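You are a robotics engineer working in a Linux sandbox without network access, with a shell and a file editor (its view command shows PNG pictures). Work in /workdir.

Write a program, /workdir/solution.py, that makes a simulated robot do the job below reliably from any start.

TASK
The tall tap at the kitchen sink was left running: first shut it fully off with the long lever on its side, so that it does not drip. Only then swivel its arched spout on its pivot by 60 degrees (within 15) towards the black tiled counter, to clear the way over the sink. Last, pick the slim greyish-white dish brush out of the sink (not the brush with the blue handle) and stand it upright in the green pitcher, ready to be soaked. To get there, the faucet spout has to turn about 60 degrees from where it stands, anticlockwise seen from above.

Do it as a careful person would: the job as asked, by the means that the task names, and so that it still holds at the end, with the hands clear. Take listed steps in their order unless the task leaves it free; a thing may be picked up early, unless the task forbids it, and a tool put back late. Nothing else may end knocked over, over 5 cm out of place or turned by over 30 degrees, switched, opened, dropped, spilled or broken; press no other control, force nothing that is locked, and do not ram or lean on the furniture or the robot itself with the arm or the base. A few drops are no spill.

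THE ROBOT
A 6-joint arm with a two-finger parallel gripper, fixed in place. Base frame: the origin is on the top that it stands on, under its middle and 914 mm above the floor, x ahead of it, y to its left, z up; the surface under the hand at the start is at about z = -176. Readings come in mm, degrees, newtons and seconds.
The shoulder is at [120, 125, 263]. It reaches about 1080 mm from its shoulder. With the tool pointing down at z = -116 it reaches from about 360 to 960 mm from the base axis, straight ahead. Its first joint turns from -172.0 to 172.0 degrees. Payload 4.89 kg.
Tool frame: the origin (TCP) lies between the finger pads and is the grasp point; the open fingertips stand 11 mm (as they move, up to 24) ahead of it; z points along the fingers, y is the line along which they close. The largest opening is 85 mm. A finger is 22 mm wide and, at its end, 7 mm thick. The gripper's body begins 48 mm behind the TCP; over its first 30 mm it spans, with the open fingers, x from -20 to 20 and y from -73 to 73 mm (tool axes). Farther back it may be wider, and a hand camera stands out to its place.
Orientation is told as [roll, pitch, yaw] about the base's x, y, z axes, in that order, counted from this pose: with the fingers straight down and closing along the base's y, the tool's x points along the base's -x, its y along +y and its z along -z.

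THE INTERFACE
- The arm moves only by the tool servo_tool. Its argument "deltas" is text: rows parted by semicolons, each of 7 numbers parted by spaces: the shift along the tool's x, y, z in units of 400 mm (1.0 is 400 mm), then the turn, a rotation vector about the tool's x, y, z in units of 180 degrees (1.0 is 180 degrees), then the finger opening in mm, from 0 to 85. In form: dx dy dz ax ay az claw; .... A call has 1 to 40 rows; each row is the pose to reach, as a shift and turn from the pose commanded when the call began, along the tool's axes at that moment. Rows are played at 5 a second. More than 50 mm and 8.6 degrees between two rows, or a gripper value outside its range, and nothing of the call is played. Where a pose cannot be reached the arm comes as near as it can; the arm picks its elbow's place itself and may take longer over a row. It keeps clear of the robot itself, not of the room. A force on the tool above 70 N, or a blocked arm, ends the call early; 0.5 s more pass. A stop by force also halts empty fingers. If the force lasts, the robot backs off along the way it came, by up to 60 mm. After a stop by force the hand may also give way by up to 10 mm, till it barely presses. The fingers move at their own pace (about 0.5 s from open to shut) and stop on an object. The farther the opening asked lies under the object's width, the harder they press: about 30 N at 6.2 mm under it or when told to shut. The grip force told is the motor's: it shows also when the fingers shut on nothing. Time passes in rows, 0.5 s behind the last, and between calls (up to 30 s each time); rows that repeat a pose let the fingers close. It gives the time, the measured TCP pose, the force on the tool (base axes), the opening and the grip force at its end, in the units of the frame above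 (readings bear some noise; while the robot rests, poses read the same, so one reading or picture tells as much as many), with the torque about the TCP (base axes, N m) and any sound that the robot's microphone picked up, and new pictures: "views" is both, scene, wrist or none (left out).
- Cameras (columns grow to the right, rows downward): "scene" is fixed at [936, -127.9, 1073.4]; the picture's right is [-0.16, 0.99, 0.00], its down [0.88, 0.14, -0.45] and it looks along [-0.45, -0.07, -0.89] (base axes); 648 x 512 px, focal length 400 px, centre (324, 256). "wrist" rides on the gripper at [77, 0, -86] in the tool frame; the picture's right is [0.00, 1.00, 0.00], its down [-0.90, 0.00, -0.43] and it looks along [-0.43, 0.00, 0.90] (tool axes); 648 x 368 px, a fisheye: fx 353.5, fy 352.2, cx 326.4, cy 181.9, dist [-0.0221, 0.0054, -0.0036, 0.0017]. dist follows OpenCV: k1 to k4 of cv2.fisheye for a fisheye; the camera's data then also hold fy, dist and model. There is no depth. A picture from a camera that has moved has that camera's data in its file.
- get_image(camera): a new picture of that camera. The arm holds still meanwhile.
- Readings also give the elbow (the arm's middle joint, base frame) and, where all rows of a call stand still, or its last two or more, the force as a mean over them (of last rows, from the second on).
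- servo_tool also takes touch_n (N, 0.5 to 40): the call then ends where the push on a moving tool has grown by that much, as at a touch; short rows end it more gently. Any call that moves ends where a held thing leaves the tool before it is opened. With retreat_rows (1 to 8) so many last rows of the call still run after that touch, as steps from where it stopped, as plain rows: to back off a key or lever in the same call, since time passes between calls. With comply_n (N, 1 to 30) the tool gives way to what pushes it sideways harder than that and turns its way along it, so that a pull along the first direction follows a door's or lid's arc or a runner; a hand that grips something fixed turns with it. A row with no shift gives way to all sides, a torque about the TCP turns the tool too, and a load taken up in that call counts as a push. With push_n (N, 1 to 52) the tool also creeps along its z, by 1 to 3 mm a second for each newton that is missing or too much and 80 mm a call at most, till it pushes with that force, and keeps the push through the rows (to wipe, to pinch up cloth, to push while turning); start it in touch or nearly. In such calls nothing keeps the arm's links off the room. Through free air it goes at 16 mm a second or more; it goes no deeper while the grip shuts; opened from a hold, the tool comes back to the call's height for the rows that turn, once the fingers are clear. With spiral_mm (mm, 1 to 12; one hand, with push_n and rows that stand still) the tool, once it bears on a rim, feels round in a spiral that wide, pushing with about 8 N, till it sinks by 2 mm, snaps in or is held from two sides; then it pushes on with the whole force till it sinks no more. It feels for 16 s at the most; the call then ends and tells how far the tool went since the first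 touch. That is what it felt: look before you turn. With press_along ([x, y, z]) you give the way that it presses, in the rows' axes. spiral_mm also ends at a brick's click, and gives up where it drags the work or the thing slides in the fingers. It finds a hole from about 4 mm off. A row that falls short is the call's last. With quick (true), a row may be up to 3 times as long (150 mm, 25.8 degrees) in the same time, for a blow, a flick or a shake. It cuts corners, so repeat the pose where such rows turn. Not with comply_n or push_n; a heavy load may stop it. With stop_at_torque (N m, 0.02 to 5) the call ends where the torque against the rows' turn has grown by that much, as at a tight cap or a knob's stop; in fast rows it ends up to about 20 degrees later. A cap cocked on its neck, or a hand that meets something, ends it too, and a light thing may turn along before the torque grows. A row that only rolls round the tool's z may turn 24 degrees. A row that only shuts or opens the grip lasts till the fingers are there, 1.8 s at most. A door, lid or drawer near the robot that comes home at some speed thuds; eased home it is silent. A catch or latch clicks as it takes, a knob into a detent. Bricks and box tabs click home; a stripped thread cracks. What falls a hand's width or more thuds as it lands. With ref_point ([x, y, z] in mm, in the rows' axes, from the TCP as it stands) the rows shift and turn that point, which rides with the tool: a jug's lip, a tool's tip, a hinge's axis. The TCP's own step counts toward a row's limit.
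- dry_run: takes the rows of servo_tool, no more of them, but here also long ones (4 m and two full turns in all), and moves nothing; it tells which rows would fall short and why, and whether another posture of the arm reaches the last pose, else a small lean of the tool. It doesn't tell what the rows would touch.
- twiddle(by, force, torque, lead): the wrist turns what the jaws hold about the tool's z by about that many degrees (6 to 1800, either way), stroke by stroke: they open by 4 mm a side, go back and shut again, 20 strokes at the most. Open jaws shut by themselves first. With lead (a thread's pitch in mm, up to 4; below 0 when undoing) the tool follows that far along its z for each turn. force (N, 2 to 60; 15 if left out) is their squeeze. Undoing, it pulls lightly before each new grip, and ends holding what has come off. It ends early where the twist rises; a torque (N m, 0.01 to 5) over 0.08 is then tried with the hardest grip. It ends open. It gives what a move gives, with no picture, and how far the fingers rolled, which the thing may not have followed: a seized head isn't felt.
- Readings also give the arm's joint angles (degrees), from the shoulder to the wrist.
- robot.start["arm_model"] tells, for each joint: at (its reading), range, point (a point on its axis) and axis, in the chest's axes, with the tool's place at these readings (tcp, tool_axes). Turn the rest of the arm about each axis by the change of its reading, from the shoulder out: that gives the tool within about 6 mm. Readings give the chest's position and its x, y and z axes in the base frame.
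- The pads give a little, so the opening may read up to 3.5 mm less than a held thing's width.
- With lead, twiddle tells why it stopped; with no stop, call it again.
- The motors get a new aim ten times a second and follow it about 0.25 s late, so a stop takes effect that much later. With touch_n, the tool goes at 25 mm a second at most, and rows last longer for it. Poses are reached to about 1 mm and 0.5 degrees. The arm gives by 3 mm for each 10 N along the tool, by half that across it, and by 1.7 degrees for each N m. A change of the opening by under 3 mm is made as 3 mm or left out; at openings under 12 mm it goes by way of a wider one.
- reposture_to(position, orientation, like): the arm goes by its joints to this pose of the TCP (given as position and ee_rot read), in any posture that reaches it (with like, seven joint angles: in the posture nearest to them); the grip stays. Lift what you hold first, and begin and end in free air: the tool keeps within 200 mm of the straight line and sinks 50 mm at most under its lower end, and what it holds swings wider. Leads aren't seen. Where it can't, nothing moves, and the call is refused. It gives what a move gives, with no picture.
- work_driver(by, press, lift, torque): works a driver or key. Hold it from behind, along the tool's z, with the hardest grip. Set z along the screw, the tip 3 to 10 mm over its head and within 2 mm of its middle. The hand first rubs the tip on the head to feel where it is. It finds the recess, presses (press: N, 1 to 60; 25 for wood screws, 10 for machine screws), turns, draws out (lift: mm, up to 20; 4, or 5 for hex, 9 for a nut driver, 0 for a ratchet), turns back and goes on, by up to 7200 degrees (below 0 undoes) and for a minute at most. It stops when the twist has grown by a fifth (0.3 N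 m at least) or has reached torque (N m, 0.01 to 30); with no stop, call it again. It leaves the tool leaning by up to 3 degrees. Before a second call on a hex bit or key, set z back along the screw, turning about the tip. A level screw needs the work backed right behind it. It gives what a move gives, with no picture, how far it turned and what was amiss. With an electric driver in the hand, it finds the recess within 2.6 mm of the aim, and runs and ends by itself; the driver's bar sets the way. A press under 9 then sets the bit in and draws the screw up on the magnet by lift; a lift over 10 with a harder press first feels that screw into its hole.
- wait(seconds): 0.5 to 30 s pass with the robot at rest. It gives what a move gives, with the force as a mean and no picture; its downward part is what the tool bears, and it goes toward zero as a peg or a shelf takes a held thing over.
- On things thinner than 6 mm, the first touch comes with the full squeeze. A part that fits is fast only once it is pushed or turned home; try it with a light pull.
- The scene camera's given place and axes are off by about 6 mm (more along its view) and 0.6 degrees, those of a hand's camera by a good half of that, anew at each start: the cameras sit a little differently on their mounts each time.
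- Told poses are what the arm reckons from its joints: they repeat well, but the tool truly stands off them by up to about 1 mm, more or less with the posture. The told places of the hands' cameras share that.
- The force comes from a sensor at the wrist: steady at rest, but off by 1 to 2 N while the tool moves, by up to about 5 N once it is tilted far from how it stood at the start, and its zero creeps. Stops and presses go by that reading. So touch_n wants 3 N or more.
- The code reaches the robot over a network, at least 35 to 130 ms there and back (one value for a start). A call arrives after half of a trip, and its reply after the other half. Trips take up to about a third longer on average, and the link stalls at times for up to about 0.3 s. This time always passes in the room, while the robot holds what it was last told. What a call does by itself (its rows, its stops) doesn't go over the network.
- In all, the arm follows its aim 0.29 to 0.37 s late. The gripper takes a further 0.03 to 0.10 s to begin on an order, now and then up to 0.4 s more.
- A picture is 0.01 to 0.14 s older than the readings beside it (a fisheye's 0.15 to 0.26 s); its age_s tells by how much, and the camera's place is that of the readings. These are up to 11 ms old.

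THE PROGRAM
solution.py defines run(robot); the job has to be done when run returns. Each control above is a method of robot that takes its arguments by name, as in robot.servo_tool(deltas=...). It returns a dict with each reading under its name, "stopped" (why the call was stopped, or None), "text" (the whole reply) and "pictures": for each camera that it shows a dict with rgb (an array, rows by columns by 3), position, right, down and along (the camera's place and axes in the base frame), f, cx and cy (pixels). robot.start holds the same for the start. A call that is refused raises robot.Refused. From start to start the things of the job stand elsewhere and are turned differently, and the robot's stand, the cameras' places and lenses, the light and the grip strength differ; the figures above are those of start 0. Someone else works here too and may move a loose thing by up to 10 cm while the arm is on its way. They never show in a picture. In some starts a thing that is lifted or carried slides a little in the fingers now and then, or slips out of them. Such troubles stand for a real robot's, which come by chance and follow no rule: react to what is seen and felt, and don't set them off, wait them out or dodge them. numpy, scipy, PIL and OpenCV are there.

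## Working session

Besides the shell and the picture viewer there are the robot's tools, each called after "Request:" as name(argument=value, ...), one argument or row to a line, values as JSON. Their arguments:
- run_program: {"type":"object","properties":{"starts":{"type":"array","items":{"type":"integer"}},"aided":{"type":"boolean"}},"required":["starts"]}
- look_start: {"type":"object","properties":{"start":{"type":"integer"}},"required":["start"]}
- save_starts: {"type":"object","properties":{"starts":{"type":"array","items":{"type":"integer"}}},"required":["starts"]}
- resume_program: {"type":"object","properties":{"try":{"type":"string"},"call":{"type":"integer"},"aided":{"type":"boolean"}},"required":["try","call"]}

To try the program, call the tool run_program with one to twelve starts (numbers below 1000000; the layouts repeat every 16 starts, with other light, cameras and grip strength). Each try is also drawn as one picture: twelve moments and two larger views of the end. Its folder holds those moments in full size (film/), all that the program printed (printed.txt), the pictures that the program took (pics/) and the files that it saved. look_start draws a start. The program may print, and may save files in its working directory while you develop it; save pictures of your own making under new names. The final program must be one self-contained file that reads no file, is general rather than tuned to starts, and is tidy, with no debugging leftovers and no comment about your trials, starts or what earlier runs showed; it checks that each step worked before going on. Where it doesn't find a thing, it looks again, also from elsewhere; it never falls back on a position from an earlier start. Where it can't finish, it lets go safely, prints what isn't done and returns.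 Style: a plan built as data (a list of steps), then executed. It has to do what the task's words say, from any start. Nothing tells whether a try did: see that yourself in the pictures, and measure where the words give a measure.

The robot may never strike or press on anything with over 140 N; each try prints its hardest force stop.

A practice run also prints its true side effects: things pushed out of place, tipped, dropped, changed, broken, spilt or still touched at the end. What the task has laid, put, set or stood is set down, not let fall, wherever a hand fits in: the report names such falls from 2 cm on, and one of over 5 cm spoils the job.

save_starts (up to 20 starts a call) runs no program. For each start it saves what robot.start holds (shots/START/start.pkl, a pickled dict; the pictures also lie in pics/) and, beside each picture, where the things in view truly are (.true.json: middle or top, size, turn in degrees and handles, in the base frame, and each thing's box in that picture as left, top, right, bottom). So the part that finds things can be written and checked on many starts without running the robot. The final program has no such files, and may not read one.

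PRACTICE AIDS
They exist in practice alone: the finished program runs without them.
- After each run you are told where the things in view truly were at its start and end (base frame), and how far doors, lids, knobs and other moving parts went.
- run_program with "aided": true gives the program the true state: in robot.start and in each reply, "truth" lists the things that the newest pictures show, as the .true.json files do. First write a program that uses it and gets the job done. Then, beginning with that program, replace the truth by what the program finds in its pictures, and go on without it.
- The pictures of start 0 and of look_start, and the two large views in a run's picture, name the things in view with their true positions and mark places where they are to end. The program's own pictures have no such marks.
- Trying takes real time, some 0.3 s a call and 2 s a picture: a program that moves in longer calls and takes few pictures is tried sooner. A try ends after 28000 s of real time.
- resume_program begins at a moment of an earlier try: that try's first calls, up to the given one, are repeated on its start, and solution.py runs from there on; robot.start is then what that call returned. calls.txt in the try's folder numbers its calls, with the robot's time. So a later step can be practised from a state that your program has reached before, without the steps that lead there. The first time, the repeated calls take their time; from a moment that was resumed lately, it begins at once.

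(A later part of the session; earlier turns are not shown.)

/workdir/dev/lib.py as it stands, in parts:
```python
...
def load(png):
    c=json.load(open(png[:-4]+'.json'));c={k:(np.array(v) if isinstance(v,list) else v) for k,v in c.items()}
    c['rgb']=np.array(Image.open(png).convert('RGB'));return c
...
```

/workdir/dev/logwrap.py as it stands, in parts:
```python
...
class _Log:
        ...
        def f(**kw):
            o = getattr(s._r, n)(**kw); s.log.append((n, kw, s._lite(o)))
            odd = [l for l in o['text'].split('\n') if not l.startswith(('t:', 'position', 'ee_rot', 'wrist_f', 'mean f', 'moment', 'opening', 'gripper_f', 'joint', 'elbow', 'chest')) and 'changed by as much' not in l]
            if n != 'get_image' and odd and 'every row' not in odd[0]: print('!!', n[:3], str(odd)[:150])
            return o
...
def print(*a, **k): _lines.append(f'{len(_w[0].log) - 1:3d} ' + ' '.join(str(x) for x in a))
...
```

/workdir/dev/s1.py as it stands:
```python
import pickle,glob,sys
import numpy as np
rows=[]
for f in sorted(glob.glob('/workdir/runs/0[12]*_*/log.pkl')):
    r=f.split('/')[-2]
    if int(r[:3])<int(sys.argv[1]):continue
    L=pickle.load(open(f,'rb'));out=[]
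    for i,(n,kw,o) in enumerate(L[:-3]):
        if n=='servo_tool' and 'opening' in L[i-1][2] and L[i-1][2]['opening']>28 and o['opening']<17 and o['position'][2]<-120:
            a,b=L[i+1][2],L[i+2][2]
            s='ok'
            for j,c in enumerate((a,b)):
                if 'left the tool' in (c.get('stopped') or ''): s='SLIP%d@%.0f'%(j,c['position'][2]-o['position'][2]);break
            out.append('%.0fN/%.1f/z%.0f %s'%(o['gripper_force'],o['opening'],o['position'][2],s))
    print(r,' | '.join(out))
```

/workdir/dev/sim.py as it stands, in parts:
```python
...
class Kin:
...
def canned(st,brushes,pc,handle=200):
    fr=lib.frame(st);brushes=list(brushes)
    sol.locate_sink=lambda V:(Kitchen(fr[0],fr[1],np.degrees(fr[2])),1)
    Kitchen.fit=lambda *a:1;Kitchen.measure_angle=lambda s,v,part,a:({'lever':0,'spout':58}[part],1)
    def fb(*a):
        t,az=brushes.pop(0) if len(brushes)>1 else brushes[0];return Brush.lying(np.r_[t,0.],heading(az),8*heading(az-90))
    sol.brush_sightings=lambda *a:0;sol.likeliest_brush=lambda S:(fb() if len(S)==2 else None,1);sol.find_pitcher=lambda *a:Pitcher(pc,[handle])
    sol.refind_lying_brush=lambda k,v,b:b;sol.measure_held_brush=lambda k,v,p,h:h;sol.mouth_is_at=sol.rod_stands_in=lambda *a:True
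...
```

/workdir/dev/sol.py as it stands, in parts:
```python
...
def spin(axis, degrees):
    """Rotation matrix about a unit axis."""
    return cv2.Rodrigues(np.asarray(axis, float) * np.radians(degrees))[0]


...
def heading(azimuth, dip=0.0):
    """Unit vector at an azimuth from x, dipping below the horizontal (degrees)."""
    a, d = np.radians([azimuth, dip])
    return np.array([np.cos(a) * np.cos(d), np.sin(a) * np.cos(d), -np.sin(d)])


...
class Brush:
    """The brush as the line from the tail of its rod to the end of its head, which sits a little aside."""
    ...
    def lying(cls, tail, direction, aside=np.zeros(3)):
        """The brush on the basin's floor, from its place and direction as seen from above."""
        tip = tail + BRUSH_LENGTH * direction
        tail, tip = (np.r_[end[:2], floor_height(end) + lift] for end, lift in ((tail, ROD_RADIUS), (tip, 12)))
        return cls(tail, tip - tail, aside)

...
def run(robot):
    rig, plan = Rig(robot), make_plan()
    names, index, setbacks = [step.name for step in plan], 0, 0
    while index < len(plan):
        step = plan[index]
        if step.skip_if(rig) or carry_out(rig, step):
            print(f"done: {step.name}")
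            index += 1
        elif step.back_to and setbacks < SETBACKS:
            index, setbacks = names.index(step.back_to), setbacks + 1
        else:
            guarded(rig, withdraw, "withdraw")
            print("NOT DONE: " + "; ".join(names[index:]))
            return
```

Request:
run_program(
  starts=[300,301,302,303,304,305,306,307,308,309,310,311],
)

```text
start 300: the program ran to its end; ended at 142 s after 86 calls; force stops 0; side effects: none; picture: runs/023_start300/film.png
truly, at the start (base frame, mm): faucet lever middle [517.0, -396.0, 82.0], turned to 45.0 degrees (shut 0.0, open 45.0); faucet spout middle [610.0, -276.0, 315.0], turned to 0.0 degrees (shut 0.0, open 60.0); dish brush middle [692.0, -190.0, -166.0], turned -90.0 degrees; stoneware pitcher middle [884.0, -69.0, -85.0], turned 152.0 degrees; jade plant middle [301.0, -495.0, 492.0], turned -90.0 degrees; sink window right sash middle [292.0, -618.0, 718.0], turned to 0.0 degrees (shut 0.0, open 40.0)
truly, at the end (base frame, mm): faucet lever middle [517.0, -390.0, 84.0], turned to 0.0 degrees (shut 0.0, open 45.0); faucet spout middle [513.0, -331.0, 315.0], turned to 58.6 degrees (shut 0.0, open 60.0); dish brush middle [894.0, -77.0, -35.0], turned -15.0 degrees; stoneware pitcher middle [884.0, -69.0, -85.0], turned 152.0 degrees; soap dispenser pump middle [885.0, -400.0, 168.0], slid to -0.0 (shut 0.0, open 13.0); soap dispenser middle [875.0, -400.0, 78.0], turned 180.0 degrees; soap tray middle [830.0, -400.0, 14.0], turned -90.0 degrees
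truly, parts that move: faucet lever turns from 0 (shut) to 45 (open) degrees: 45 at the start, -0 to 45 on the way, 0 at the end; faucet spout turns from 0 (shut) to 60 (open) degrees: 0 at the start, 0 to 58.6 on the way, 58.6 at the end; sink window right sash turns from 0 (shut) to 40 (open) degrees: 0 at the start, 0 to 0 on the way, 0 at the end; drinking water lever turns from 0 (shut) to 60 (open) degrees: 0 at the start, 0 to 0 on the way, 0 at the end; soap dispenser pump slides from 0 (shut) to 13 (open) mm: -0 at the start, -0 to -0 on the way, -0 at the end

start 301: the program ran to its end; ended at 146 s after 89 calls; force stops 0; side effects: none; picture: runs/023_start301/film.png
truly, at the start (base frame, mm): faucet lever middle [517.0, -396.0, 82.0], turned to 45.0 degrees (shut 0.0, open 45.0); faucet spout middle [610.0, -276.0, 315.0], turned to 0.0 degrees (shut 0.0, open 60.0); dish brush middle [692.0, -190.0, -166.0], turned -90.0 degrees; stoneware pitcher middle [888.0, -177.0, -85.0], turned -126.0 degrees; jade plant middle [301.0, -495.0, 492.0], turned -90.0 degrees; sink window right crank middle [110.0, -555.0, 355.0], turned to 0.0 degrees (shut 0.0, open 720.0); sink window right sash middle [292.0, -618.0, 718.0], turned to 0.0 degrees (shut 0.0, open 40.0)
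truly, at the end (base frame, mm): faucet lever middle [517.0, -390.0, 84.0], turned to 0.0 degrees (shut 0.0, open 45.0); faucet spout middle [514.0, -329.0, 315.0], turned to 57.7 degrees (shut 0.0, open 60.0); dish brush middle [888.0, -153.0, -35.0], turned -30.0 degrees; stoneware pitcher middle [888.0, -177.0, -85.0], turned -126.0 degrees; soap dispenser pump middle [885.0, -400.0, 168.0], slid to -0.0 (shut 0.0, open 13.0); soap dispenser middle [875.0, -400.0, 78.0], turned 180.0 degrees; soap tray middle [830.0, -400.0, 14.0], turned -90.0 degrees; mint plant middle [681.0, -500.0, 412.0], turned -90.0 degrees; sink stopper middle [1005.0, -400.0, 19.0], turned -90.0 degrees
truly, parts that move: faucet lever turns from 0 (shut) to 45 (open) degrees: 45 at the start, -0 to 45 on the way, 0 at the end; faucet spout turns from 0 (shut) to 60 (open) degrees: 0 at the start, 0 to 57.7 on the way, 57.7 at the end; sink window right crank turns from 0 (shut) to 720 (open) degrees: 0 at the start, 0 to 0 on the way, 0 at the end; sink window right sash turns from 0 (shut) to 40 (open) degrees: 0 at the start, 0 to 0 on the way, 0 at the end; drinking water lever turns from 0 (shut) to 60 (open) degrees: 0 at the start, 0 to 0 on the way, 0 at the end; soap dispenser pump slides from 0 (shut) to 13 (open) mm: -0 at the start, -0 to -0 on the way, -0 at the end; sink window left crank turns from 0 (shut) to 720 (open) degrees: 0 at the start, 0 to 0 on the way, 0 at the end

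start 302: the program ran to its end; ended at 216 s after 131 calls; force stops 0; side effects: none; picture: runs/023_start302/film.png
truly, at the start (base frame, mm): faucet lever middle [517.0, -396.0, 82.0], turned to 45.0 degrees (shut 0.0, open 45.0); faucet spout middle [610.0, -276.0, 315.0], turned to 0.0 degrees (shut 0.0, open 60.0); dish brush middle [692.0, -190.0, -166.0], turned -90.0 degrees; stoneware pitcher middle [861.0, -163.0, -85.0], turned 90.0 degrees; jade plant middle [301.0, -495.0, 492.0], turned -90.0 degrees; sink window right sash middle [292.0, -618.0, 718.0], turned to 0.0 degrees (shut 0.0, open 40.0); sink window right crank middle [110.0, -555.0, 355.0], turned to 0.0 degrees (shut 0.0, open 720.0)
truly, at the end (base frame, mm): faucet lever middle [517.0, -390.0, 84.0], turned to 0.0 degrees (shut 0.0, open 45.0); faucet spout middle [513.0, -330.0, 315.0], turned to 58.1 degrees (shut 0.0, open 60.0); dish brush middle [849.0, -178.0, -35.0], turned -30.0 degrees; stoneware pitcher middle [861.0, -163.0, -85.0], turned 91.0 degrees; soap dispenser pump middle [885.0, -400.0, 168.0], slid to -0.0 (shut 0.0, open 13.0); soap dispenser middle [875.0, -400.0, 78.0], turned 180.0 degrees; soap tray middle [830.0, -400.0, 14.0], turned -90.0 degrees; mint plant middle [681.0, -500.0, 412.0], turned -90.0 degrees; pothos cutting middle [941.0, -475.0, 426.0], turned -90.0 degrees; sink stopper middle [1005.0, -400.0, 19.0], turned -90.0 degrees
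truly, parts that move: faucet lever turns from 0 (shut) to 45 (open) degrees: 45 at the start, -0 to 45 on the way, 0 at the end; faucet spout turns from 0 (shut) to 60 (open) degrees: 0 at the start, 0 to 58.1 on the way, 58.1 at the end; sink window right sash turns from 0 (shut) to 40 (open) degrees: 0 at the start, 0 to 0 on the way, 0 at the end; sink window right crank turns from 0 (shut) to 720 (open) degrees: 0 at the start, 0 to 0 on the way, 0 at the end; drinking water lever turns from 0 (shut) to 60 (open) degrees: 0 at the start, 0 to 0 on the way, 0 at the end; soap dispenser pump slides from 0 (shut) to 13 (open) mm: -0 at the start, -0 to -0 on the way, -0 at the end; sink window left crank turns from 0 (shut) to 720 (open) degrees: 0 at the start, 0 to 0 on the way, 0 at the end

start 303: the program ran to its end; ended at 139 s after 86 calls; force stops 0; side effects: none; picture: runs/023_start303/film.png
truly, at the start (base frame, mm): faucet lever middle [517.0, -396.0, 82.0], turned to 45.0 degrees (shut 0.0, open 45.0); faucet spout middle [610.0, -276.0, 315.0], turned to 0.0 degrees (shut 0.0, open 60.0); dish brush middle [692.0, -190.0, -166.0], turned -90.0 degrees; stoneware pitcher middle [880.0, -68.0, -85.0], turned -167.0 degrees
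truly, at the end (base frame, mm): faucet lever middle [517.0, -390.0, 84.0], turned to 0.0 degrees (shut 0.0, open 45.0); faucet spout middle [513.0, -330.0, 315.0], turned to 57.9 degrees (shut 0.0, open 60.0); dish brush middle [897.0, -66.0, -35.0], turned -1.0 degrees; stoneware pitcher middle [880.0, -68.0, -85.0], turned -167.0 degrees; soap dispenser pump middle [885.0, -400.0, 168.0], slid to -0.0 (shut 0.0, open 13.0); soap dispenser middle [875.0, -400.0, 78.0], turned 180.0 degrees
truly, parts that move: faucet lever turns from 0 (shut) to 45 (open) degrees: 45 at the start, -0 to 45 on the way, 0 at the end; faucet spout turns from 0 (shut) to 60 (open) degrees: 0 at the start, 0 to 57.9 on the way, 57.9 at the end; drinking water lever turns from 0 (shut) to 60 (open) degrees: 0 at the start, 0 to 0 on the way, 0 at the end; soap dispenser pump slides from 0 (shut) to 13 (open) mm: -0 at the start, -0 to -0 on the way, -0 at the end; sink window right sash turns from 0 (shut) to 40 (open) degrees: 0 at the start, 0 to 0 on the way, 0 at the end

start 304: the program ran to its end; ended at 141 s after 86 calls; force stops 0; side effects: none; picture: runs/023_start304/film.png
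truly, at the start (base frame, mm): faucet lever middle [517.0, -396.0, 82.0], turned to 45.0 degrees (shut 0.0, open 45.0); faucet spout middle [610.0, -276.0, 315.0], turned to 0.0 degrees (shut 0.0, open 60.0); dish brush middle [692.0, -190.0, -166.0], turned -90.0 degrees; stoneware pitcher middle [848.0, -89.0, -85.0], turned -159.0 degrees; jade plant middle [301.0, -495.0, 492.0], turned -90.0 degrees; sink window right sash middle [292.0, -618.0, 718.0], turned to 0.0 degrees (shut 0.0, open 40.0)
truly, at the end (base frame, mm): faucet lever middle [517.0, -390.0, 84.0], turned to 0.0 degrees (shut 0.0, open 45.0); faucet spout middle [513.0, -329.0, 315.0], turned to 57.9 degrees (shut 0.0, open 60.0); dish brush middle [895.0, -89.0, -38.0], turned -15.0 degrees; stoneware pitcher middle [848.0, -89.0, -85.0], turned -159.0 degrees; soap dispenser pump middle [885.0, -400.0, 168.0], slid to -0.0 (shut 0.0, open 13.0); soap dispenser middle [875.0, -400.0, 78.0], turned 180.0 degrees; soap tray middle [830.0, -400.0, 14.0], turned -90.0 degrees
truly, parts that move: faucet lever turns from 0 (shut) to 45 (open) degrees: 45 at the start, -0 to 45 on the way, 0 at the end; faucet spout turns from 0 (shut) to 60 (open) degrees: 0 at the start, 0 to 57.9 on the way, 57.9 at the end; sink window right sash turns from 0 (shut) to 40 (open) degrees: 0 at the start, 0 to 0 on the way, 0 at the end; drinking water lever turns from 0 (shut) to 60 (open) degrees: 0 at the start, 0 to 0 on the way, 0 at the end; soap dispenser pump slides from 0 (shut) to 13 (open) mm: -0 at the start, -0 to -0 on the way, -0 at the end

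start 305: the program ran to its end; ended at 215 s after 128 calls; force stops 0; side effects: none; picture: runs/023_start305/film.png
truly, at the start (base frame, mm): faucet lever middle [517.0, -396.0, 82.0], turned to 45.0 degrees (shut 0.0, open 45.0); faucet spout middle [610.0, -276.0, 315.0], turned to 0.0 degrees (shut 0.0, open 60.0); dish brush middle [692.0, -190.0, -166.0], turned -90.0 degrees; stoneware pitcher middle [846.0, -184.0, -85.0], turned -41.0 degrees; jade plant middle [301.0, -495.0, 492.0], turned -90.0 degrees; sink window right sash middle [292.0, -618.0, 718.0], turned to 0.0 degrees (shut 0.0, open 40.0); sink window right crank middle [110.0, -555.0, 355.0], turned to 0.0 degrees (shut 0.0, open 720.0)
truly, at the end (base frame, mm): faucet lever middle [517.0, -390.0, 84.0], turned to 0.0 degrees (shut 0.0, open 45.0); faucet spout middle [514.0, -329.0, 315.0], turned to 57.8 degrees (shut 0.0, open 60.0); dish brush middle [818.0, -165.0, -35.0], turned -30.0 degrees; stoneware pitcher middle [846.0, -184.0, -85.0], turned -41.0 degrees; soap dispenser pump middle [885.0, -400.0, 168.0], slid to -0.0 (shut 0.0, open 13.0); soap dispenser middle [875.0, -400.0, 78.0], turned 180.0 degrees; soap tray middle [830.0, -400.0, 14.0], turned -90.0 degrees; mint plant middle [681.0, -500.0, 412.0], turned -90.0 degrees; pothos cutting middle [941.0, -476.0, 426.0], turned -90.0 degrees
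truly, parts that move: faucet lever turns from 0 (shut) to 45 (open) degrees: 45 at the start, -0 to 45 on the way, 0 at the end; faucet spout turns from 0 (shut) to 60 (open) degrees: 0 at the start, 0 to 57.8 on the way, 57.8 at the end; sink window right sash turns from 0 (shut) to 40 (open) degrees: 0 at the start, 0 to 0 on the way, 0 at the end; sink window right crank turns from 0 (shut) to 720 (open) degrees: 0 at the start, 0 to 0 on the way, 0 at the end; drinking water lever turns from 0 (shut) to 60 (open) degrees: 0 at the start, 0 to 0 on the way, 0 at the end; soap dispenser pump slides from 0 (shut) to 13 (open) mm: -0 at the start, -0 to -0 on the way, -0 at the end; sink window left crank turns from 0 (shut) to 720 (open) degrees: 0 at the start, 0 to 0 on the way, 0 at the end

start 306: the program ran to its end; ended at 144 s after 86 calls; force stops 0; side effects: none; picture: runs/023_start306/film.png
truly, at the start (base frame, mm): faucet lever middle [517.0, -396.0, 82.0], turned to 45.0 degrees (shut 0.0, open 45.0); faucet spout middle [610.0, -276.0, 315.0], turned to 0.0 degrees (shut 0.0, open 60.0); dish brush middle [692.0, -190.0, -166.0], turned -90.0 degrees; stoneware pitcher middle [823.0, -160.0, -85.0], turned -72.0 degrees; jade plant middle [301.0, -495.0, 492.0], turned -90.0 degrees; sink window right crank middle [110.0, -555.0, 355.0], turned to 0.0 degrees (shut 0.0, open 720.0); sink window right sash middle [292.0, -618.0, 718.0], turned to 0.0 degrees (shut 0.0, open 40.0)
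truly, at the end (base frame, mm): faucet lever middle [517.0, -390.0, 84.0], turned to 0.0 degrees (shut 0.0, open 45.0); faucet spout middle [513.0, -330.0, 315.0], turned to 57.9 degrees (shut 0.0, open 60.0); dish brush middle [811.0, -134.0, -35.0], turned -30.0 degrees; stoneware pitcher middle [823.0, -160.0, -85.0], turned -72.0 degrees; soap dispenser pump middle [885.0, -400.0, 168.0], slid to -0.0 (shut 0.0, open 13.0); soap dispenser middle [875.0, -400.0, 78.0], turned 180.0 degrees; soap tray middle [830.0, -400.0, 14.0], turned -90.0 degrees; mint plant middle [681.0, -500.0, 412.0], turned -90.0 degrees
truly, parts that move: faucet lever turns from 0 (shut) to 45 (open) degrees: 45 at the start, -0 to 45 on the way, 0 at the end; faucet spout turns from 0 (shut) to 60 (open) degrees: 0 at the start, 0 to 57.9 on the way, 57.9 at the end; sink window right crank turns from 0 (shut) to 720 (open) degrees: 0 at the start, 0 to 0 on the way, 0 at the end; sink window right sash turns from 0 (shut) to 40 (open) degrees: 0 at the start, 0 to 0 on the way, 0 at the end; drinking water lever turns from 0 (shut) to 60 (open) degrees: 0 at the start, 0 to 0 on the way, 0 at the end; soap dispenser pump slides from 0 (shut) to 13 (open) mm: -0 at the start, -0 to -0 on the way, -0 at the end

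start 307: the program ran to its end; ended at 147 s after 87 calls; force stops 0; side effects: none; picture: runs/023_start307/film.png
truly, at the start (base frame, mm): faucet lever middle [517.0, -396.0, 82.0], turned to 45.0 degrees (shut 0.0, open 45.0); faucet spout middle [610.0, -276.0, 315.0], turned to 0.0 degrees (shut 0.0, open 60.0); dish brush middle [692.0, -190.0, -166.0], turned -90.0 degrees; stoneware pitcher middle [849.0, -150.0, -85.0], turned 51.0 degrees; jade plant middle [301.0, -495.0, 492.0], turned -90.0 degrees; sink window right crank middle [110.0, -555.0, 355.0], turned to 0.0 degrees (shut 0.0, open 720.0); sink window right sash middle [292.0, -618.0, 718.0], turned to 0.0 degrees (shut 0.0, open 40.0)
truly, at the end (base frame, mm): faucet lever middle [517.0, -390.0, 84.0], turned to 0.0 degrees (shut 0.0, open 45.0); faucet spout middle [513.0, -329.0, 315.0], turned to 57.8 degrees (shut 0.0, open 60.0); dish brush middle [857.0, -181.0, -39.0], turned -30.0 degrees; stoneware pitcher middle [849.0, -150.0, -85.0], turned 51.0 degrees; soap dispenser pump middle [885.0, -400.0, 168.0], slid to -0.0 (shut 0.0, open 13.0); soap dispenser middle [875.0, -400.0, 78.0], turned 180.0 degrees; soap tray middle [830.0, -400.0, 14.0], turned -90.0 degrees; mint plant middle [681.0, -500.0, 412.0], turned -90.0 degrees; pothos cutting middle [941.0, -476.0, 426.0], turned -90.0 degrees
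truly, parts that move: faucet lever turns from 0 (shut) to 45 (open) degrees: 45 at the start, -0 to 45 on the way, 0 at the end; faucet spout turns from 0 (shut) to 60 (open) degrees: 0 at the start, -0.1 to 57.8 on the way, 57.8 at the end; sink window right crank turns from 0 (shut) to 720 (open) degrees: 0 at the start, 0 to 0 on the way, 0 at the end; sink window right sash turns from 0 (shut) to 40 (open) degrees: 0 at the start, 0 to 0 on the way, 0 at the end; drinking water lever turns from 0 (shut) to 60 (open) degrees: 0 at the start, 0 to 0 on the way, 0 at the end; soap dispenser pump slides from 0 (shut) to 13 (open) mm: -0 at the start, -0 to -0 on the way, -0 at the end; sink window left crank turns from 0 (shut) to 720 (open) degrees: 0 at the start, 0 to 0 on the way, 0 at the end

start 308: the program ran to its end; ended at 147 s after 85 calls; force stops 0; side effects: none; picture: runs/023_start308/film.png
truly, at the start (base frame, mm): faucet lever middle [517.0, -396.0, 82.0], turned to 45.0 degrees (shut 0.0, open 45.0); faucet spout middle [610.0, -276.0, 315.0], turned to 0.0 degrees (shut 0.0, open 60.0); dish brush middle [692.0, -190.0, -166.0], turned -90.0 degrees; stoneware pitcher middle [935.0, -148.0, -85.0], turned -58.0 degrees
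truly, at the end (base frame, mm): faucet lever middle [517.0, -390.0, 84.0], turned to 0.0 degrees (shut 0.0, open 45.0); faucet spout middle [514.0, -329.0, 315.0], turned to 57.7 degrees (shut 0.0, open 60.0); dish brush middle [912.0, -128.0, -35.0], turned -14.0 degrees; stoneware pitcher middle [935.0, -148.0, -85.0], turned -58.0 degrees; soap dispenser pump middle [885.0, -400.0, 168.0], slid to -0.0 (shut 0.0, open 13.0); soap dispenser middle [875.0, -400.0, 78.0], turned 180.0 degrees; soap tray middle [830.0, -400.0, 14.0], turned -90.0 degrees; pothos cutting middle [941.0, -476.0, 426.0], turned -90.0 degrees; sink stopper middle [1005.0, -400.0, 19.0], turned -90.0 degrees
truly, parts that move: faucet lever turns from 0 (shut) to 45 (open) degrees: 45 at the start, -0 to 45 on the way, 0 at the end; faucet spout turns from 0 (shut) to 60 (open) degrees: 0 at the start, 0 to 57.7 on the way, 57.7 at the end; drinking water lever turns from 0 (shut) to 60 (open) degrees: 0 at the start, 0 to 0 on the way, 0 at the end; soap dispenser pump slides from 0 (shut) to 13 (open) mm: -0 at the start, -0 to -0 on the way, -0 at the end; sink window right sash turns from 0 (shut) to 40 (open) degrees: 0 at the start, 0 to 0 on the way, 0 at the end; sink window left crank turns from 0 (shut) to 720 (open) degrees: 0 at the start, 0 to 0 on the way, 0 at the end

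start 309: the program ran to its end; ended at 146 s after 84 calls; force stops 0; side effects: none; picture: runs/023_start309/film.png
truly, at the start (base frame, mm): faucet lever middle [85.0, -646.0, 82.0], turned to 45.0 degrees (shut 0.0, open 45.0); faucet spout middle [236.0, -626.0, 315.0], turned to 0.0 degrees (shut 0.0, open 60.0); dish brush middle [355.0, -624.0, -166.0], turned -135.0 degrees; stoneware pitcher middle [519.0, -777.0, -85.0], turned 171.0 degrees; jade plant middle [-137.0, -563.0, 492.0], turned -135.0 degrees
truly, at the end (base frame, mm): faucet lever middle [90.0, -641.0, 84.0], turned to 0.0 degrees (shut 0.0, open 45.0); faucet spout middle [129.0, -596.0, 315.0], turned to 58.5 degrees (shut 0.0, open 60.0); dish brush middle [537.0, -777.0, -35.0], turned -59.0 degrees; stoneware pitcher middle [519.0, -777.0, -85.0], turned 171.0 degrees; soap dispenser pump middle [343.0, -908.0, 168.0], slid to -0.0 (shut 0.0, open 13.0); soap dispenser middle [336.0, -901.0, 78.0], turned 135.0 degrees; soap tray middle [304.0, -870.0, 14.0], turned -135.0 degrees; pothos cutting middle [330.0, -1002.0, 426.0], turned -135.0 degrees; sink stopper middle [428.0, -993.0, 19.0], turned -135.0 degrees; mint plant middle [128.0, -835.0, 412.0], turned -135.0 degrees; bottle brush middle [540.0, -1107.0, 123.0], turned -94.0 degrees
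truly, parts that move: faucet lever turns from 0 (shut) to 45 (open) degrees: 45 at the start, -0 to 45 on the way, 0 at the end; faucet spout turns from 0 (shut) to 60 (open) degrees: 0 at the start, 0 to 58.5 on the way, 58.5 at the end; drinking water lever turns from 0 (shut) to 60 (open) degrees: 0 at the start, 0 to 0 on the way, 0 at the end; soap dispenser pump slides from 0 (shut) to 13 (open) mm: -0 at the start, -0 to -0 on the way, -0 at the end; sink window left crank turns from 0 (shut) to 720 (open) degrees: 0 at the start, 0 to 0 on the way, 0 at the end

start 310: the program ran to its end; ended at 144 s after 86 calls; force stops 0; side effects: none; picture: runs/023_start310/film.png
truly, at the start (base frame, mm): faucet lever middle [85.0, -575.0, 82.0], turned to 45.0 degrees (shut 0.0, open 45.0); faucet spout middle [236.0, -556.0, 315.0], turned to 0.0 degrees (shut 0.0, open 60.0); dish brush middle [355.0, -553.0, -166.0], turned -135.0 degrees; stoneware pitcher middle [472.0, -716.0, -85.0], turned -10.0 degrees; jade plant middle [-137.0, -492.0, 492.0], turned -135.0 degrees
truly, at the end (base frame, mm): faucet lever middle [90.0, -570.0, 84.0], turned to 0.0 degrees (shut 0.0, open 45.0); faucet spout middle [129.0, -526.0, 315.0], turned to 58.7 degrees (shut 0.0, open 60.0); dish brush middle [446.0, -698.0, -35.0], turned -75.0 degrees; stoneware pitcher middle [472.0, -716.0, -85.0], turned -10.0 degrees; soap dispenser pump middle [343.0, -838.0, 168.0], slid to -0.0 (shut 0.0, open 13.0); soap dispenser middle [336.0, -831.0, 78.0], turned 135.0 degrees; soap tray middle [304.0, -799.0, 14.0], turned -135.0 degrees; mint plant middle [128.0, -765.0, 412.0], turned -135.0 degrees; pothos cutting middle [330.0, -931.0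, 426.0], turned -135.0 degrees; sink stopper middle [428.0, -923.0, 19.0], turned -135.0 degrees; bottle brush middle [540.0, -1036.0, 123.0], turned -94.0 degrees
truly, parts that move: faucet lever turns from 0 (shut) to 45 (open) degrees: 45 at the start, -0 to 45 on the way, 0 at the end; faucet spout turns from 0 (shut) to 60 (open) degrees: 0 at the start, 0 to 58.7 on the way, 58.7 at the end; drinking water lever turns from 0 (shut) to 60 (open) degrees: 0 at the start, 0 to 0 on the way, 0 at the end; soap dispenser pump slides from 0 (shut) to 13 (open) mm: -0 at the start, -0 to -0 on the way, -0 at the end; sink window left crank turns from 0 (shut) to 720 (open) degrees: 0 at the start, 0 to 0 on the way, 0 at the end

start 311: the program ran to its end; ended at 204 s after 117 calls; force stops 0; side effects: none; picture: runs/023_start311/film.png
truly, at the start (base frame, mm): faucet lever middle [517.0, -396.0, 82.0], turned to 45.0 degrees (shut 0.0, open 45.0); faucet spout middle [610.0, -276.0, 315.0], turned to 0.0 degrees (shut 0.0, open 60.0); dish brush middle [692.0, -190.0, -166.0], turned -90.0 degrees; stoneware pitcher middle [828.0, -71.0, -85.0], turned 5.0 degrees; jade plant middle [301.0, -495.0, 492.0], turned -90.0 degrees
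truly, at the end (base frame, mm): faucet lever middle [517.0, -390.0, 84.0], turned to 0.0 degrees (shut 0.0, open 45.0); faucet spout middle [513.0, -330.0, 315.0], turned to 58.2 degrees (shut 0.0, open 60.0); dish brush middle [833.0, -82.0, -38.0], turned -15.0 degrees; stoneware pitcher middle [828.0, -71.0, -85.0], turned 5.0 degrees; soap dispenser pump middle [885.0, -400.0, 168.0], slid to -0.0 (shut 0.0, open 13.0); soap dispenser middle [875.0, -400.0, 78.0], turned 180.0 degrees
truly, parts that move: faucet lever turns from 0 (shut) to 45 (open) degrees: 45 at the start, -0 to 45 on the way, 0 at the end; faucet spout turns from 0 (shut) to 60 (open) degrees: 0 at the start, 0 to 58.2 on the way, 58.2 at the end; drinking water lever turns from 0 (shut) to 60 (open) degrees: 0 at the start, 0 to 0 on the way, 0 at the end; soap dispenser pump slides from 0 (shut) to 13 (open) mm: -0 at the start, -0 to -0 on the way, -0 at the end; sink window right crank turns from 0 (shut) to 720 (open) degrees: 0 at the start, 0 to 0 on the way, 0 at the end; sink window right sash turns from 0 (shut) to 40 (open) degrees: 0 at the start, 0 to 0 on the way, 0 at the end
```

```bash
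cd /workdir; sh dev/sm.sh 023 | cut -c1-900; cat runs/023_start304/notes.txt | grep -v roomiest | tail -14
```

```text
== 023_start300 
== 023_start301 
== 023_start302 1 !! dry ["would fall short: row 3 (row 3: the arm would meet the robot's body; short by 3.0 mm and 0.0 degrees; no clear posture reaches th|62 !! ser ['stopped in row 5: the held thing left the tool; ']|62 pick up the brush: the hand did not get where it was sent (stopped in row 5: the held thing left the tool; the commanded pose is now the |84 !! ser ['stopped in row 5: the held thing left the tool; ']|84 pick up the brush: the hand did not get where it was sent (stopped in row 5: the held thing left the tool; the commanded pose is now the |89 brush 0.99 [ 95.6 336.5 -173.6] [ -2.6 -99.9 3.1] lead 0.44|93 brush 1.00 [ 95.6 338. -173.5] [ -2.6 -99.9 3.1] lead 0.43
== 023_start303 
== 023_start304 
== 023_start305 56 floor False True [0.2 0.6 2.5]|59 !! ser ['stopped in row 5: the held thing left the tool; ']|59 pick up the brush: the hand did not get where it was sent (stopped in row 5: the held thing left the tool; the commanded pose is now the |81 !! ser ['stopped in row 5: the held thing left the tool; ']|81 pick up the brush: the hand did not get where it was sent (stopped in row 5: the held thing left the tool; the commanded pose is now the |86 brush 0.98 [ 97.1 335. -173.7] [ -2.6 -99.9 3.2] lead 0.44|90 brush 1.01 [ 97.1 336.5 -173.6] [ -2.6 -99.9 3.2] lead 0.48
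== 023_start306 
== 023_start307 
== 023_start308 
== 023_start309 
== 023_start310 61 held 1.00 [24.] [0.] [0.]|72 held 1.00 [31.] [0.] [0.]
== 023_start311 52 floor False True [-0.8 1. -3.4]|62 floor False True [1. 0.4 3.8]|71 brush 0.52 [ 31.1 292.2 -175.8] [-99.9 0.2 3.3] lead 0.34|75 brush 0.51 [ 31.1 292.2 -175.8] [-99.9 0.2 3.3] lead 0.32|75 pitcher 0.75 [199. 316. 0.]|81 lying 0.95 0.48 [1.] [0.5] -2.5|84 lying 0.89 0.53 [-0.5] [0.] -1.0|87 floor False True [0.9 0.3 2.5]
 47 done: make room for the hand at the brush's tail
 51 lying 0.99 0.82 [0.] [0.] -3.5
 54 lying 0.90 0.84 [0.5] [0.] -1.0
 57 floor False True [0.2 0.1 0.2]
 63 held 1.00 [20.] [0.5] [0.]
 63 done: pick up the brush
 68 pitcher 0.80 [261. 310.   0.]
 72 held 1.00 [16.] [-0.2] [0.5]
 77 seated [-18.4   4.2   3.4]
 79 mouth 0.99 106
 79 done: set the brush down in the pitcher
 86 pitcher 0.70 [262. 310.   0.]
 86 stands 0.098
 86 done: leave the brush standing in the pitcher
```

View /workdir/runs/023_start304/film.png

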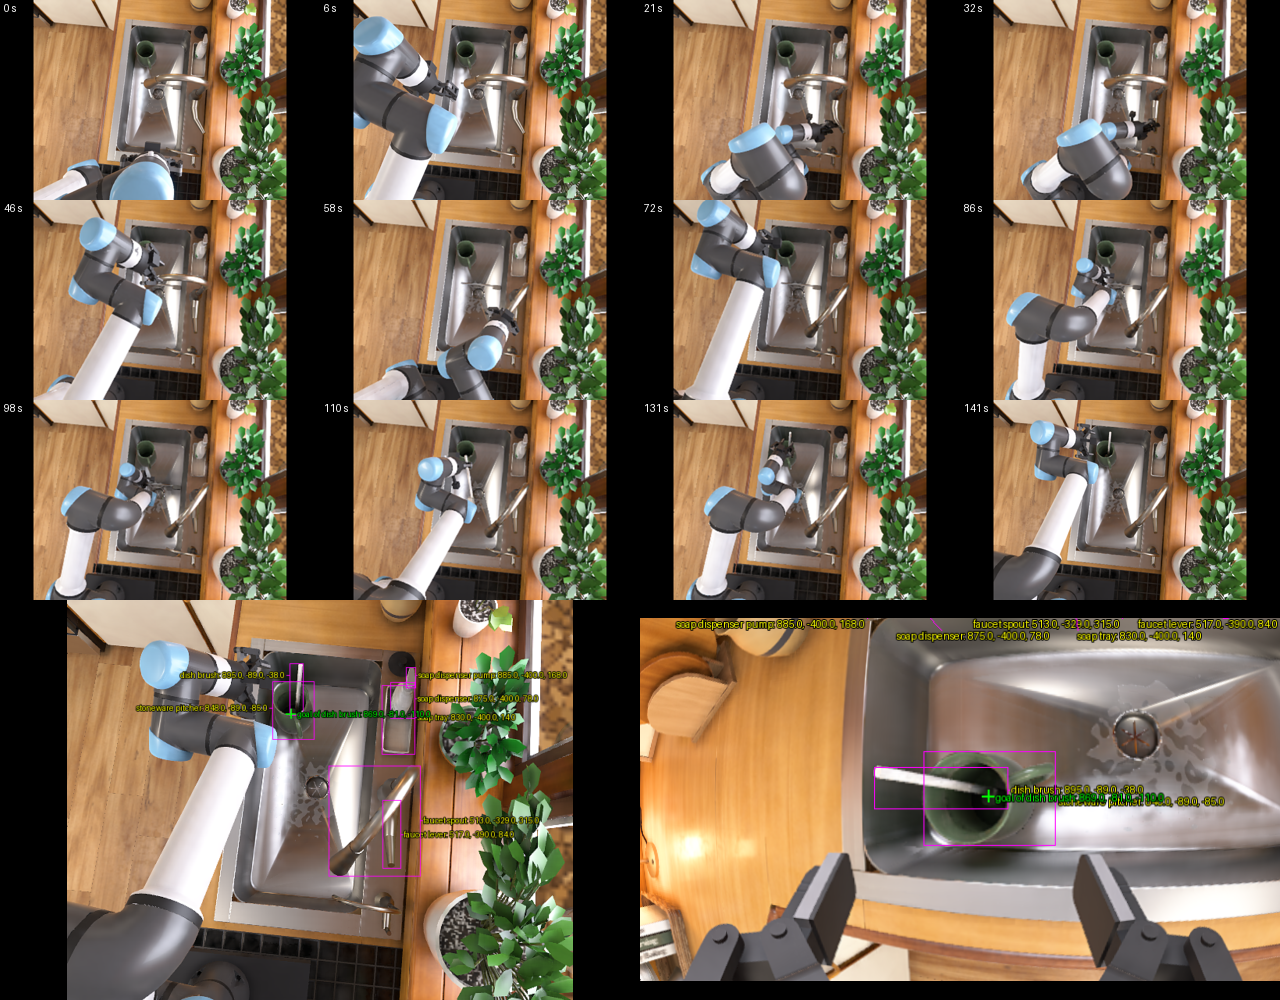

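```bash
cd /workdir/dev; python s1.py 23; python - <<'E'
import pickle
for r,idx in (('023_start302',[(58,64),(80,86),(101,110)]),('023_start305',[(55,61),(77,83),(99,106)])):
    L=pickle.load(open(f'/workdir/runs/{r}/log.pkl','rb'))
    print(r)
    for a,b in idx:
        for i in range(a,b):
            n,kw,o=L[i]
            print(i,n[:5],kw.get('deltas','').count(';')+1,o.get('t'),o.get('position'),o.get('ee_rot'),o.get('opening'),o.get('gripper_force'),o.get('wrist_force'),(o.get('stopped') or '')[:40])
        print()
E
grep -h "held\|floor" ../runs/023_start30[25]/notes.txt | cut -c1-80
```

```text
023_start300 44N/11.9/z-148 ok
023_start301 30N/12.1/z-148 ok
023_start302 44N/12.0/z-148 SLIP0@30 | 44N/12.0/z-148 SLIP0@29 | 44N/12.0/z-148 ok
023_start303 37N/12.2/z-148 ok
023_start304 32N/11.9/z-148 ok
023_start305 45N/12.0/z-147 SLIP0@30 | 45N/12.0/z-148 SLIP0@30 | 45N/12.0/z-148 ok
023_start306 22N/12.1/z-148 ok
023_start307 32N/12.1/z-148 ok
023_start308 34N/12.0/z-149 ok
023_start309 26N/12.0/z-148 ok
023_start310 40N/12.0/z-147 ok
023_start311 42N/12.0/z-148 ok | 42N/12.0/z-148 ok
023_start302
58 servo 16 96.5 [700.5, -92.6, -140.3] [0.1, 17.1, 89.6] 31.5 0.1 [-1.1, 0.7, 1.3] 
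59 servo 13 98.9 [701.0, -92.6, -150.2] [0.1, 17.1, 89.6] 31.5 0.1 [-0.9, -0.2, 0.7] stopped in row 9: the force on the tool 
60 servo 2 100.0 [700.8, -92.8, -148.2] [0.1, 17.1, 89.6] 31.5 0.0 [-0.3, 0.2, 1.3] 
61 servo 4 101.7 [700.8, -92.8, -148.1] [0.1, 17.1, 89.6] 12.0 43.7 [-0.5, 0.6, 1.5] 
62 servo 5 103.2 [700.2, -92.8, -118.5] [0.1, 17.1, 89.6] 0.0 35.8 [-0.8, 0.4, 0.7] stopped in row 5: the held thing left th
63 servo 11 106.1 [699.8, -92.4, 65.2] [0.1, 17.1, 89.6] 0.0 35.5 [-1.5, -0.2, 0.6] 

80 servo 15 132.3 [702.9, -89.7, -140.6] [0.1, 16.9, 88.9] 32.0 0.1 [-1.1, 0.5, 1.8] 
81 servo 13 134.7 [702.8, -89.3, -150.1] [0.1, 16.9, 88.9] 32.0 0.1 [-1.0, 1.4, 1.6] stopped in row 9: the force on the tool 
82 servo 2 135.8 [703.0, -89.6, -148.3] [0.1, 16.9, 88.9] 32.0 0.1 [-0.5, 0.5, 0.8] 
83 servo 4 137.6 [703.1, -89.5, -148.1] [0.1, 16.9, 88.9] 12.0 43.7 [-0.7, 0.5, 1.2] 
84 servo 5 138.9 [702.9, -89.5, -119.2] [0.1, 16.9, 88.9] 0.0 34.9 [-0.1, 0.4, 1.3] stopped in row 5: the held thing left th
85 servo 11 141.8 [702.6, -89.5, 65.2] [0.1, 16.9, 88.9] 0.0 34.8 [-0.8, 0.9, 0.3] 

101 servo 2 163.8 [703.7, -101.4, -69.6] [-0.1, 16.8, 88.0] 31.5 0.0 [-0.8, 0.4, 0.9] 
102 servo 16 167.7 [704.2, -101.7, -139.7] [-0.1, 16.8, 88.0] 31.5 0.1 [0.0, -0.2, 1.1] 
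103 servo 14 170.3 [704.2, -101.6, -150.2] [-0.1, 16.8, 88.0] 31.5 0.0 [-0.4, 0.2, 1.3] stopped in row 10: the force on the tool
104 servo 2 171.4 [703.9, -101.6, -148.3] [-0.1, 16.8, 88.0] 31.5 0.1 [-0.5, -0.2, 0.7] 
105 servo 4 173.4 [703.9, -101.6, -148.2] [-0.1, 16.8, 88.1] 12.0 44.2 [-0.7, -0.1, 0.1] 
106 servo 5 175.1 [703.3, -101.1, -118.5] [-0.1, 16.7, 88.0] 12.0 43.7 [-1.1, 0.2, 0.0] 
107 servo 11 178.0 [702.9, -100.8, 71.4] [-0.1, 16.7, 88.0] 12.0 43.7 [-0.2, 0.2, -0.1] 
108 wait 1 179.1 [703.1, -100.9, 71.3] [-0.1, 16.7, 88.0] 12.0 43.9 [-0.2, 0.0, 0.0] 
109 get_i 1 None None None None None None 

023_start305
55 servo 16 94.9 [699.3, -89.9, -142.7] [0.0, 17.0, 90.2] 31.6 0.1 [-0.8, 1.1, 0.4] 
56 servo 13 97.0 [699.6, -89.7, -150.0] [0.1, 17.0, 90.2] 31.6 0.1 [-0.7, 1.2, 0.6] stopped in row 8: the force on the tool 
57 servo 2 98.1 [699.5, -89.9, -147.5] [0.0, 17.0, 90.2] 31.6 0.1 [-1.4, 0.9, -0.1] 
58 servo 4 100.1 [699.5, -89.9, -147.4] [0.0, 17.0, 90.2] 12.0 44.7 [-0.9, 1.3, 0.3] 
59 servo 5 101.4 [699.0, -89.7, -117.8] [0.0, 17.0, 90.2] 0.0 36.4 [-1.0, 0.6, -0.1] stopped in row 5: the held thing left th
60 servo 11 104.3 [698.7, -89.4, 63.0] [0.0, 17.0, 90.2] 0.0 36.0 [-1.1, 0.6, 0.2] 

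77 servo 16 130.7 [700.3, -89.6, -142.5] [0.2, 16.9, 89.9] 32.4 0.0 [-1.7, 0.6, 0.9] 
78 servo 13 132.9 [700.4, -89.4, -150.2] [0.2, 16.9, 89.9] 32.4 0.0 [-1.1, 1.1, 1.4] stopped in row 8: the force on the tool 
79 servo 2 134.1 [700.5, -89.5, -148.1] [0.2, 16.9, 89.9] 32.4 0.2 [-1.0, 0.0, -0.1] 
80 servo 4 135.8 [700.5, -89.5, -148.1] [0.2, 16.9, 89.9] 12.0 45.2 [-0.9, 0.4, 0.4] 
81 servo 5 137.3 [700.2, -89.5, -117.9] [0.2, 16.9, 89.9] 0.0 32.9 [-0.8, 1.2, 0.0] stopped in row 5: the held thing left th
82 servo 11 140.3 [700.1, -89.3, 63.0] [0.2, 16.9, 89.9] 0.0 33.2 [-1.3, 1.0, -0.1] 

99 servo 16 166.6 [703.6, -87.1, -142.3] [0.2, 16.7, 89.3] 32.4 0.1 [-1.0, 0.8, 0.3] 
100 servo 13 168.7 [703.4, -87.0, -150.2] [0.2, 16.7, 89.3] 32.4 0.1 [-0.9, 1.2, 0.7] stopped in row 8: the force on the tool 
101 servo 2 169.8 [703.3, -87.0, -148.1] [0.2, 16.7, 89.3] 32.4 0.0 [-0.9, 1.0, 0.3] 
102 servo 4 171.8 [703.3, -87.0, -148.0] [0.2, 16.7, 89.3] 12.0 44.7 [-1.2, 1.1, 0.7] 
103 servo 5 173.5 [703.3, -86.6, -118.2] [0.2, 16.6, 89.3] 12.0 44.9 [-1.0, 0.5, -0.2] 
104 servo 11 176.4 [702.7, -86.6, 69.2] [0.3, 16.6, 89.3] 12.0 44.6 [-1.1, 0.9, -0.3] 
105 wait 1 177.5 [702.8, -86.6, 69.2] [0.2, 16.6, 89.3] 12.0 44.4 [-1.0, 1.1, -0.5] 

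 59 floor False True [ 1.  -0.8  0. ]
 62 !! ser ['stopped in row 5: the held thing left the tool; the commanded pose 
 62 pick up the brush: the hand did not get where it was sent (stopped in row 5:
 81 floor False True [-0.1  0.4  0.3]
 84 !! ser ['stopped in row 5: the held thing left the tool; the commanded pose 
 84 pick up the brush: the hand did not get where it was sent (stopped in row 5:
103 floor False True [-0.2  0.2 -0.4]
109 held 0.99 [17.] [0.2] [-0.5]
117 held 1.00 [20.] [0.] [0.5]
 56 floor False True [0.2 0.6 2.5]
 59 !! ser ['stopped in row 5: the held thing left the tool; the commanded pose 
 59 pick up the brush: the hand did not get where it was sent (stopped in row 5:
 78 floor False True [ 0.1 -0.1  2.2]
 81 !! ser ['stopped in row 5: the held thing left the tool; the commanded pose 
 81 pick up the brush: the hand did not get where it was sent (stopped in row 5:
100 floor False True [ 0.1 -0.2  2. ]
106 held 1.00 [16.] [0.] [0.]
114 held 1.00 [15.] [-0.5] [0.]
```

```bash
cd /workdir/dev; cat sim.py; cat lib.py | head -40
```

```text
# kinematic dry run of the program with canned perception
from dv import *
class Kin:
    class Refused(Exception): pass
    def __init__(s,st,quiet=False):
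        s.start=lib.start(st);s.arm=Arm(s.start);s.r=dict(s.start);s.t=0;s.quiet=quiet
        s.pose=np.array(s.r['position'],float),Rotation.from_euler('xyz',s.r['ee_rot'],degrees=True).as_matrix()@DOWN
    def servo_tool(s,deltas,**kw):
        rows=np.array([[float(x) for x in r.split()] for r in deltas.split(';')]);p,R=s.pose;prev=s.pose;stopped=None
        if kw.get('touch_n')==3: rows=rows[:len(rows)//2];stopped='touch'
        for r in rows:
            cur=p+R@r[:3]*400,R@spin(r[3:6],180)
            assert np.linalg.norm(cur[0]-prev[0])<50 and np.linalg.norm(turn_between(prev[1],cur[1]))<8.6,(cur[0]-prev[0],turn_between(prev[1],cur[1]))
            prev=cur
        s.pose=cur;q=s.arm.inverse(*cur);s.t+=len(rows)/5+.5
        s.r=dict(s.r,position=cur[0],ee_rot=Rotation.from_matrix(cur[1]@DOWN).as_euler('xyz',degrees=True),opening=max(rows[-1,6],12 if cur[0][2]<250 or s.r['opening']==12 else 26),stopped=stopped,t=s.t);s.r['joint angles']=np.insert(q,2,0)
        if not s.quiet: print('   ->',len(rows),cur[0],q)
        return s.r
    def dry_run(s,deltas):return {}
    def wait(s,seconds):s.t+=seconds;return s.r
    def get_image(s,camera):return s.start
def canned(st,brushes,pc,handle=200):
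    fr=lib.frame(st);brushes=list(brushes)
    sol.locate_sink=lambda V:(Kitchen(fr[0],fr[1],np.degrees(fr[2])),1)
    Kitchen.fit=lambda *a:1;Kitchen.measure_angle=lambda s,v,part,a:({'lever':0,'spout':58}[part],1)
    def fb(*a):
        t,az=brushes.pop(0) if len(brushes)>1 else brushes[0];return Brush.lying(np.r_[t,0.],heading(az),8*heading(az-90))
    sol.brush_sightings=lambda *a:0;sol.likeliest_brush=lambda S:(fb() if len(S)==2 else None,1);sol.find_pitcher=lambda *a:Pitcher(pc,[handle])
    sol.refind_lying_brush=lambda k,v,b:b;sol.measure_held_brush=lambda k,v,p,h:h;sol.mouth_is_at=sol.rod_stands_in=lambda *a:True
if __name__=='__main__':
    st=int(sys.argv[1]);canned(st,[((89,335),-90)],[float(x) for x in sys.argv[2:4]] or (259,309))
    r=Kin(st);t=time.time();sol.run(r);print(r.t,time.time()-t)
import numpy as np, cv2, pickle, json, glob, os
from PIL import Image
def project(cam,P):
    P=np.asarray(P,float); d=P-np.asarray(cam['position'],float)
    x,y,z=d@np.asarray(cam['right']),d@np.asarray(cam['down']),d@np.asarray(cam['along'])
    if cam.get('model')=='fisheye':
        r=np.hypot(x,y)+1e-9; t=np.arctan2(r,z); k=cam['dist']; t2=t*t
        s=t*(1+t2*(k[0]+t2*(k[1]+t2*(k[2]+t2*k[3]))))/r
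        return np.stack([cam['cx']+cam['f']*s*x,cam['cy']+cam['fy']*s*y],-1)
    z=np.maximum(z,1e-3)
    return np.stack([cam['cx']+cam['f']*x/z,cam['cy']+cam['f']*y/z],-1)
def ray(cam,uv):
    uv=np.asarray(uv,float)
    x=(uv[...,0]-cam['cx'])/cam['f']; y=(uv[...,1]-cam['cy'])/cam.get('fy',cam['f'])
    if cam.get('model')=='fisheye':
        r=np.hypot(x,y)+1e-9;k=cam['dist'];t=r.copy()
        for _ in range(8):
            t2=t*t;t=r/(1+t2*(k[0]+t2*(k[1]+t2*(k[2]+t2*k[3]))))
        x,y,z=x/r*np.sin(t),y/r*np.sin(t),np.cos(t)
    else: z=np.ones_like(x)
    d=x[...,None]*np.asarray(cam['right'])+y[...,None]*np.asarray(cam['down'])+z[...,None]*np.asarray(cam['along'])
    return d/np.linalg.norm(d,axis=-1,keepdims=True)
def tri(obs):
    A=np.zeros((3,3));b=np.zeros(3)
    for cam,uv in obs:
        d=ray(cam,uv);M=np.eye(3)-np.outer(d,d);A+=M;b+=M@np.asarray(cam['position'])
    p=np.linalg.solve(A,b)
    return p,[np.round(project(c,p)-uv,1) for c,uv in obs]
def start(s): return pickle.load(open(f'/workdir/shots/{s}/start.pkl','rb'))
def truth(s):
    seen={}
    for c in ['scene','wrist']:
        for t in json.load(open(f'/workdir/shots/{s}/pics/000_{c}.true.json'))['things']: seen[t['name']]=t
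    return seen
def frame(s):
    t=truth(s);a=t['faucet lever']['axis'];p=t['faucet spout']['pivot']
    return p[0],p[1],np.arctan2(a[1],a[0])
def Rz(a): return np.array([[np.cos(a),-np.sin(a),0],[np.sin(a),np.cos(a),0],[0,0,1]])
def toK(cam,fr):
    R=Rz(fr[2]);c=dict(cam)
```

```bash
cd /workdir/dev; cat > mc.py <<'E'
from sim import *
import io,contextlib,multiprocessing as mp
def job(a):
    (bx,by,face),st,pc,h=a
    R=spin(Z,-face);o=-R@np.array([bx,by,0.])
    lib.frame=lambda s:(o[0],o[1],np.radians(-face))
    sol.note=lambda *a:None
    canned(st,[((89,335),-90)],pc,h)
    laid=[None];_l=sol.lay_down if not hasattr(sol,'_lay') else sol._lay;sol._lay=_l
    def ld(rig): laid[0]=_l(rig);return laid[0]
    sol.lay_down=ld
    first=Brush.lying(np.r_[89,335,0.],heading(-90),8*heading(180))
    sol.likeliest_brush=lambda S:((laid[0] or first),1)
    r=Kin(st,quiet=True);f=io.StringIO()
    with contextlib.redirect_stdout(f):
        try: sol.run(r)
        except Exception as e: print('NOT DONE: crash',repr(e))
    T=[l for l in f.getvalue().split('\n') if l and not l.startswith('done')]
    return a,'NOT DONE' not in f.getvalue(),laid[0] is not None,T
if __name__=='__main__':
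    rng=np.random.default_rng(int(sys.argv[1]));J=[]
    stands=eval(sys.argv[3])
    for s in stands:
        for i in range(int(sys.argv[2])):
            J.append((s,5 if s[2]>20 else 0,(round(rng.uniform(175,335)),round(rng.uniform(120,335))),int(rng.uniform(0,360))))
    with mp.Pool(2) as P: out=P.map(job,J,1)
    for s in stands:
        o=[x for x in out if x[0][0]==s];print(s,sum(x[1] for x in o),'/',len(o),'shifted',sum(x[2] for x in o))
        for x in o:
            if not x[1] or x[3]: print('    ',x[0][2:],x[1],[t[:70] for t in list(dict.fromkeys(x[3]))[:3]])
E
time OMP_NUM_THREADS=1 python mc.py 1 16 "[(-610,390,0),(-610,390,45),(-560,339,45),(-560,339,0),(-610,390,-45),(-660,390,0),(-610,300,0)]"
```

```text
(-610, 390, 0) 16 / 16 shifted 3
(-610, 390, 45) 16 / 16 shifted 5
(-560, 339, 45) 16 / 16 shifted 2
(-560, 339, 0) 16 / 16 shifted 2
(-610, 390, -45) 16 / 16 shifted 1
(-660, 390, 0) 16 / 16 shifted 2
(-610, 300, 0) 16 / 16 shifted 1
real	0m44.975s
user	1m26.662s
sys	0m1.392s
```

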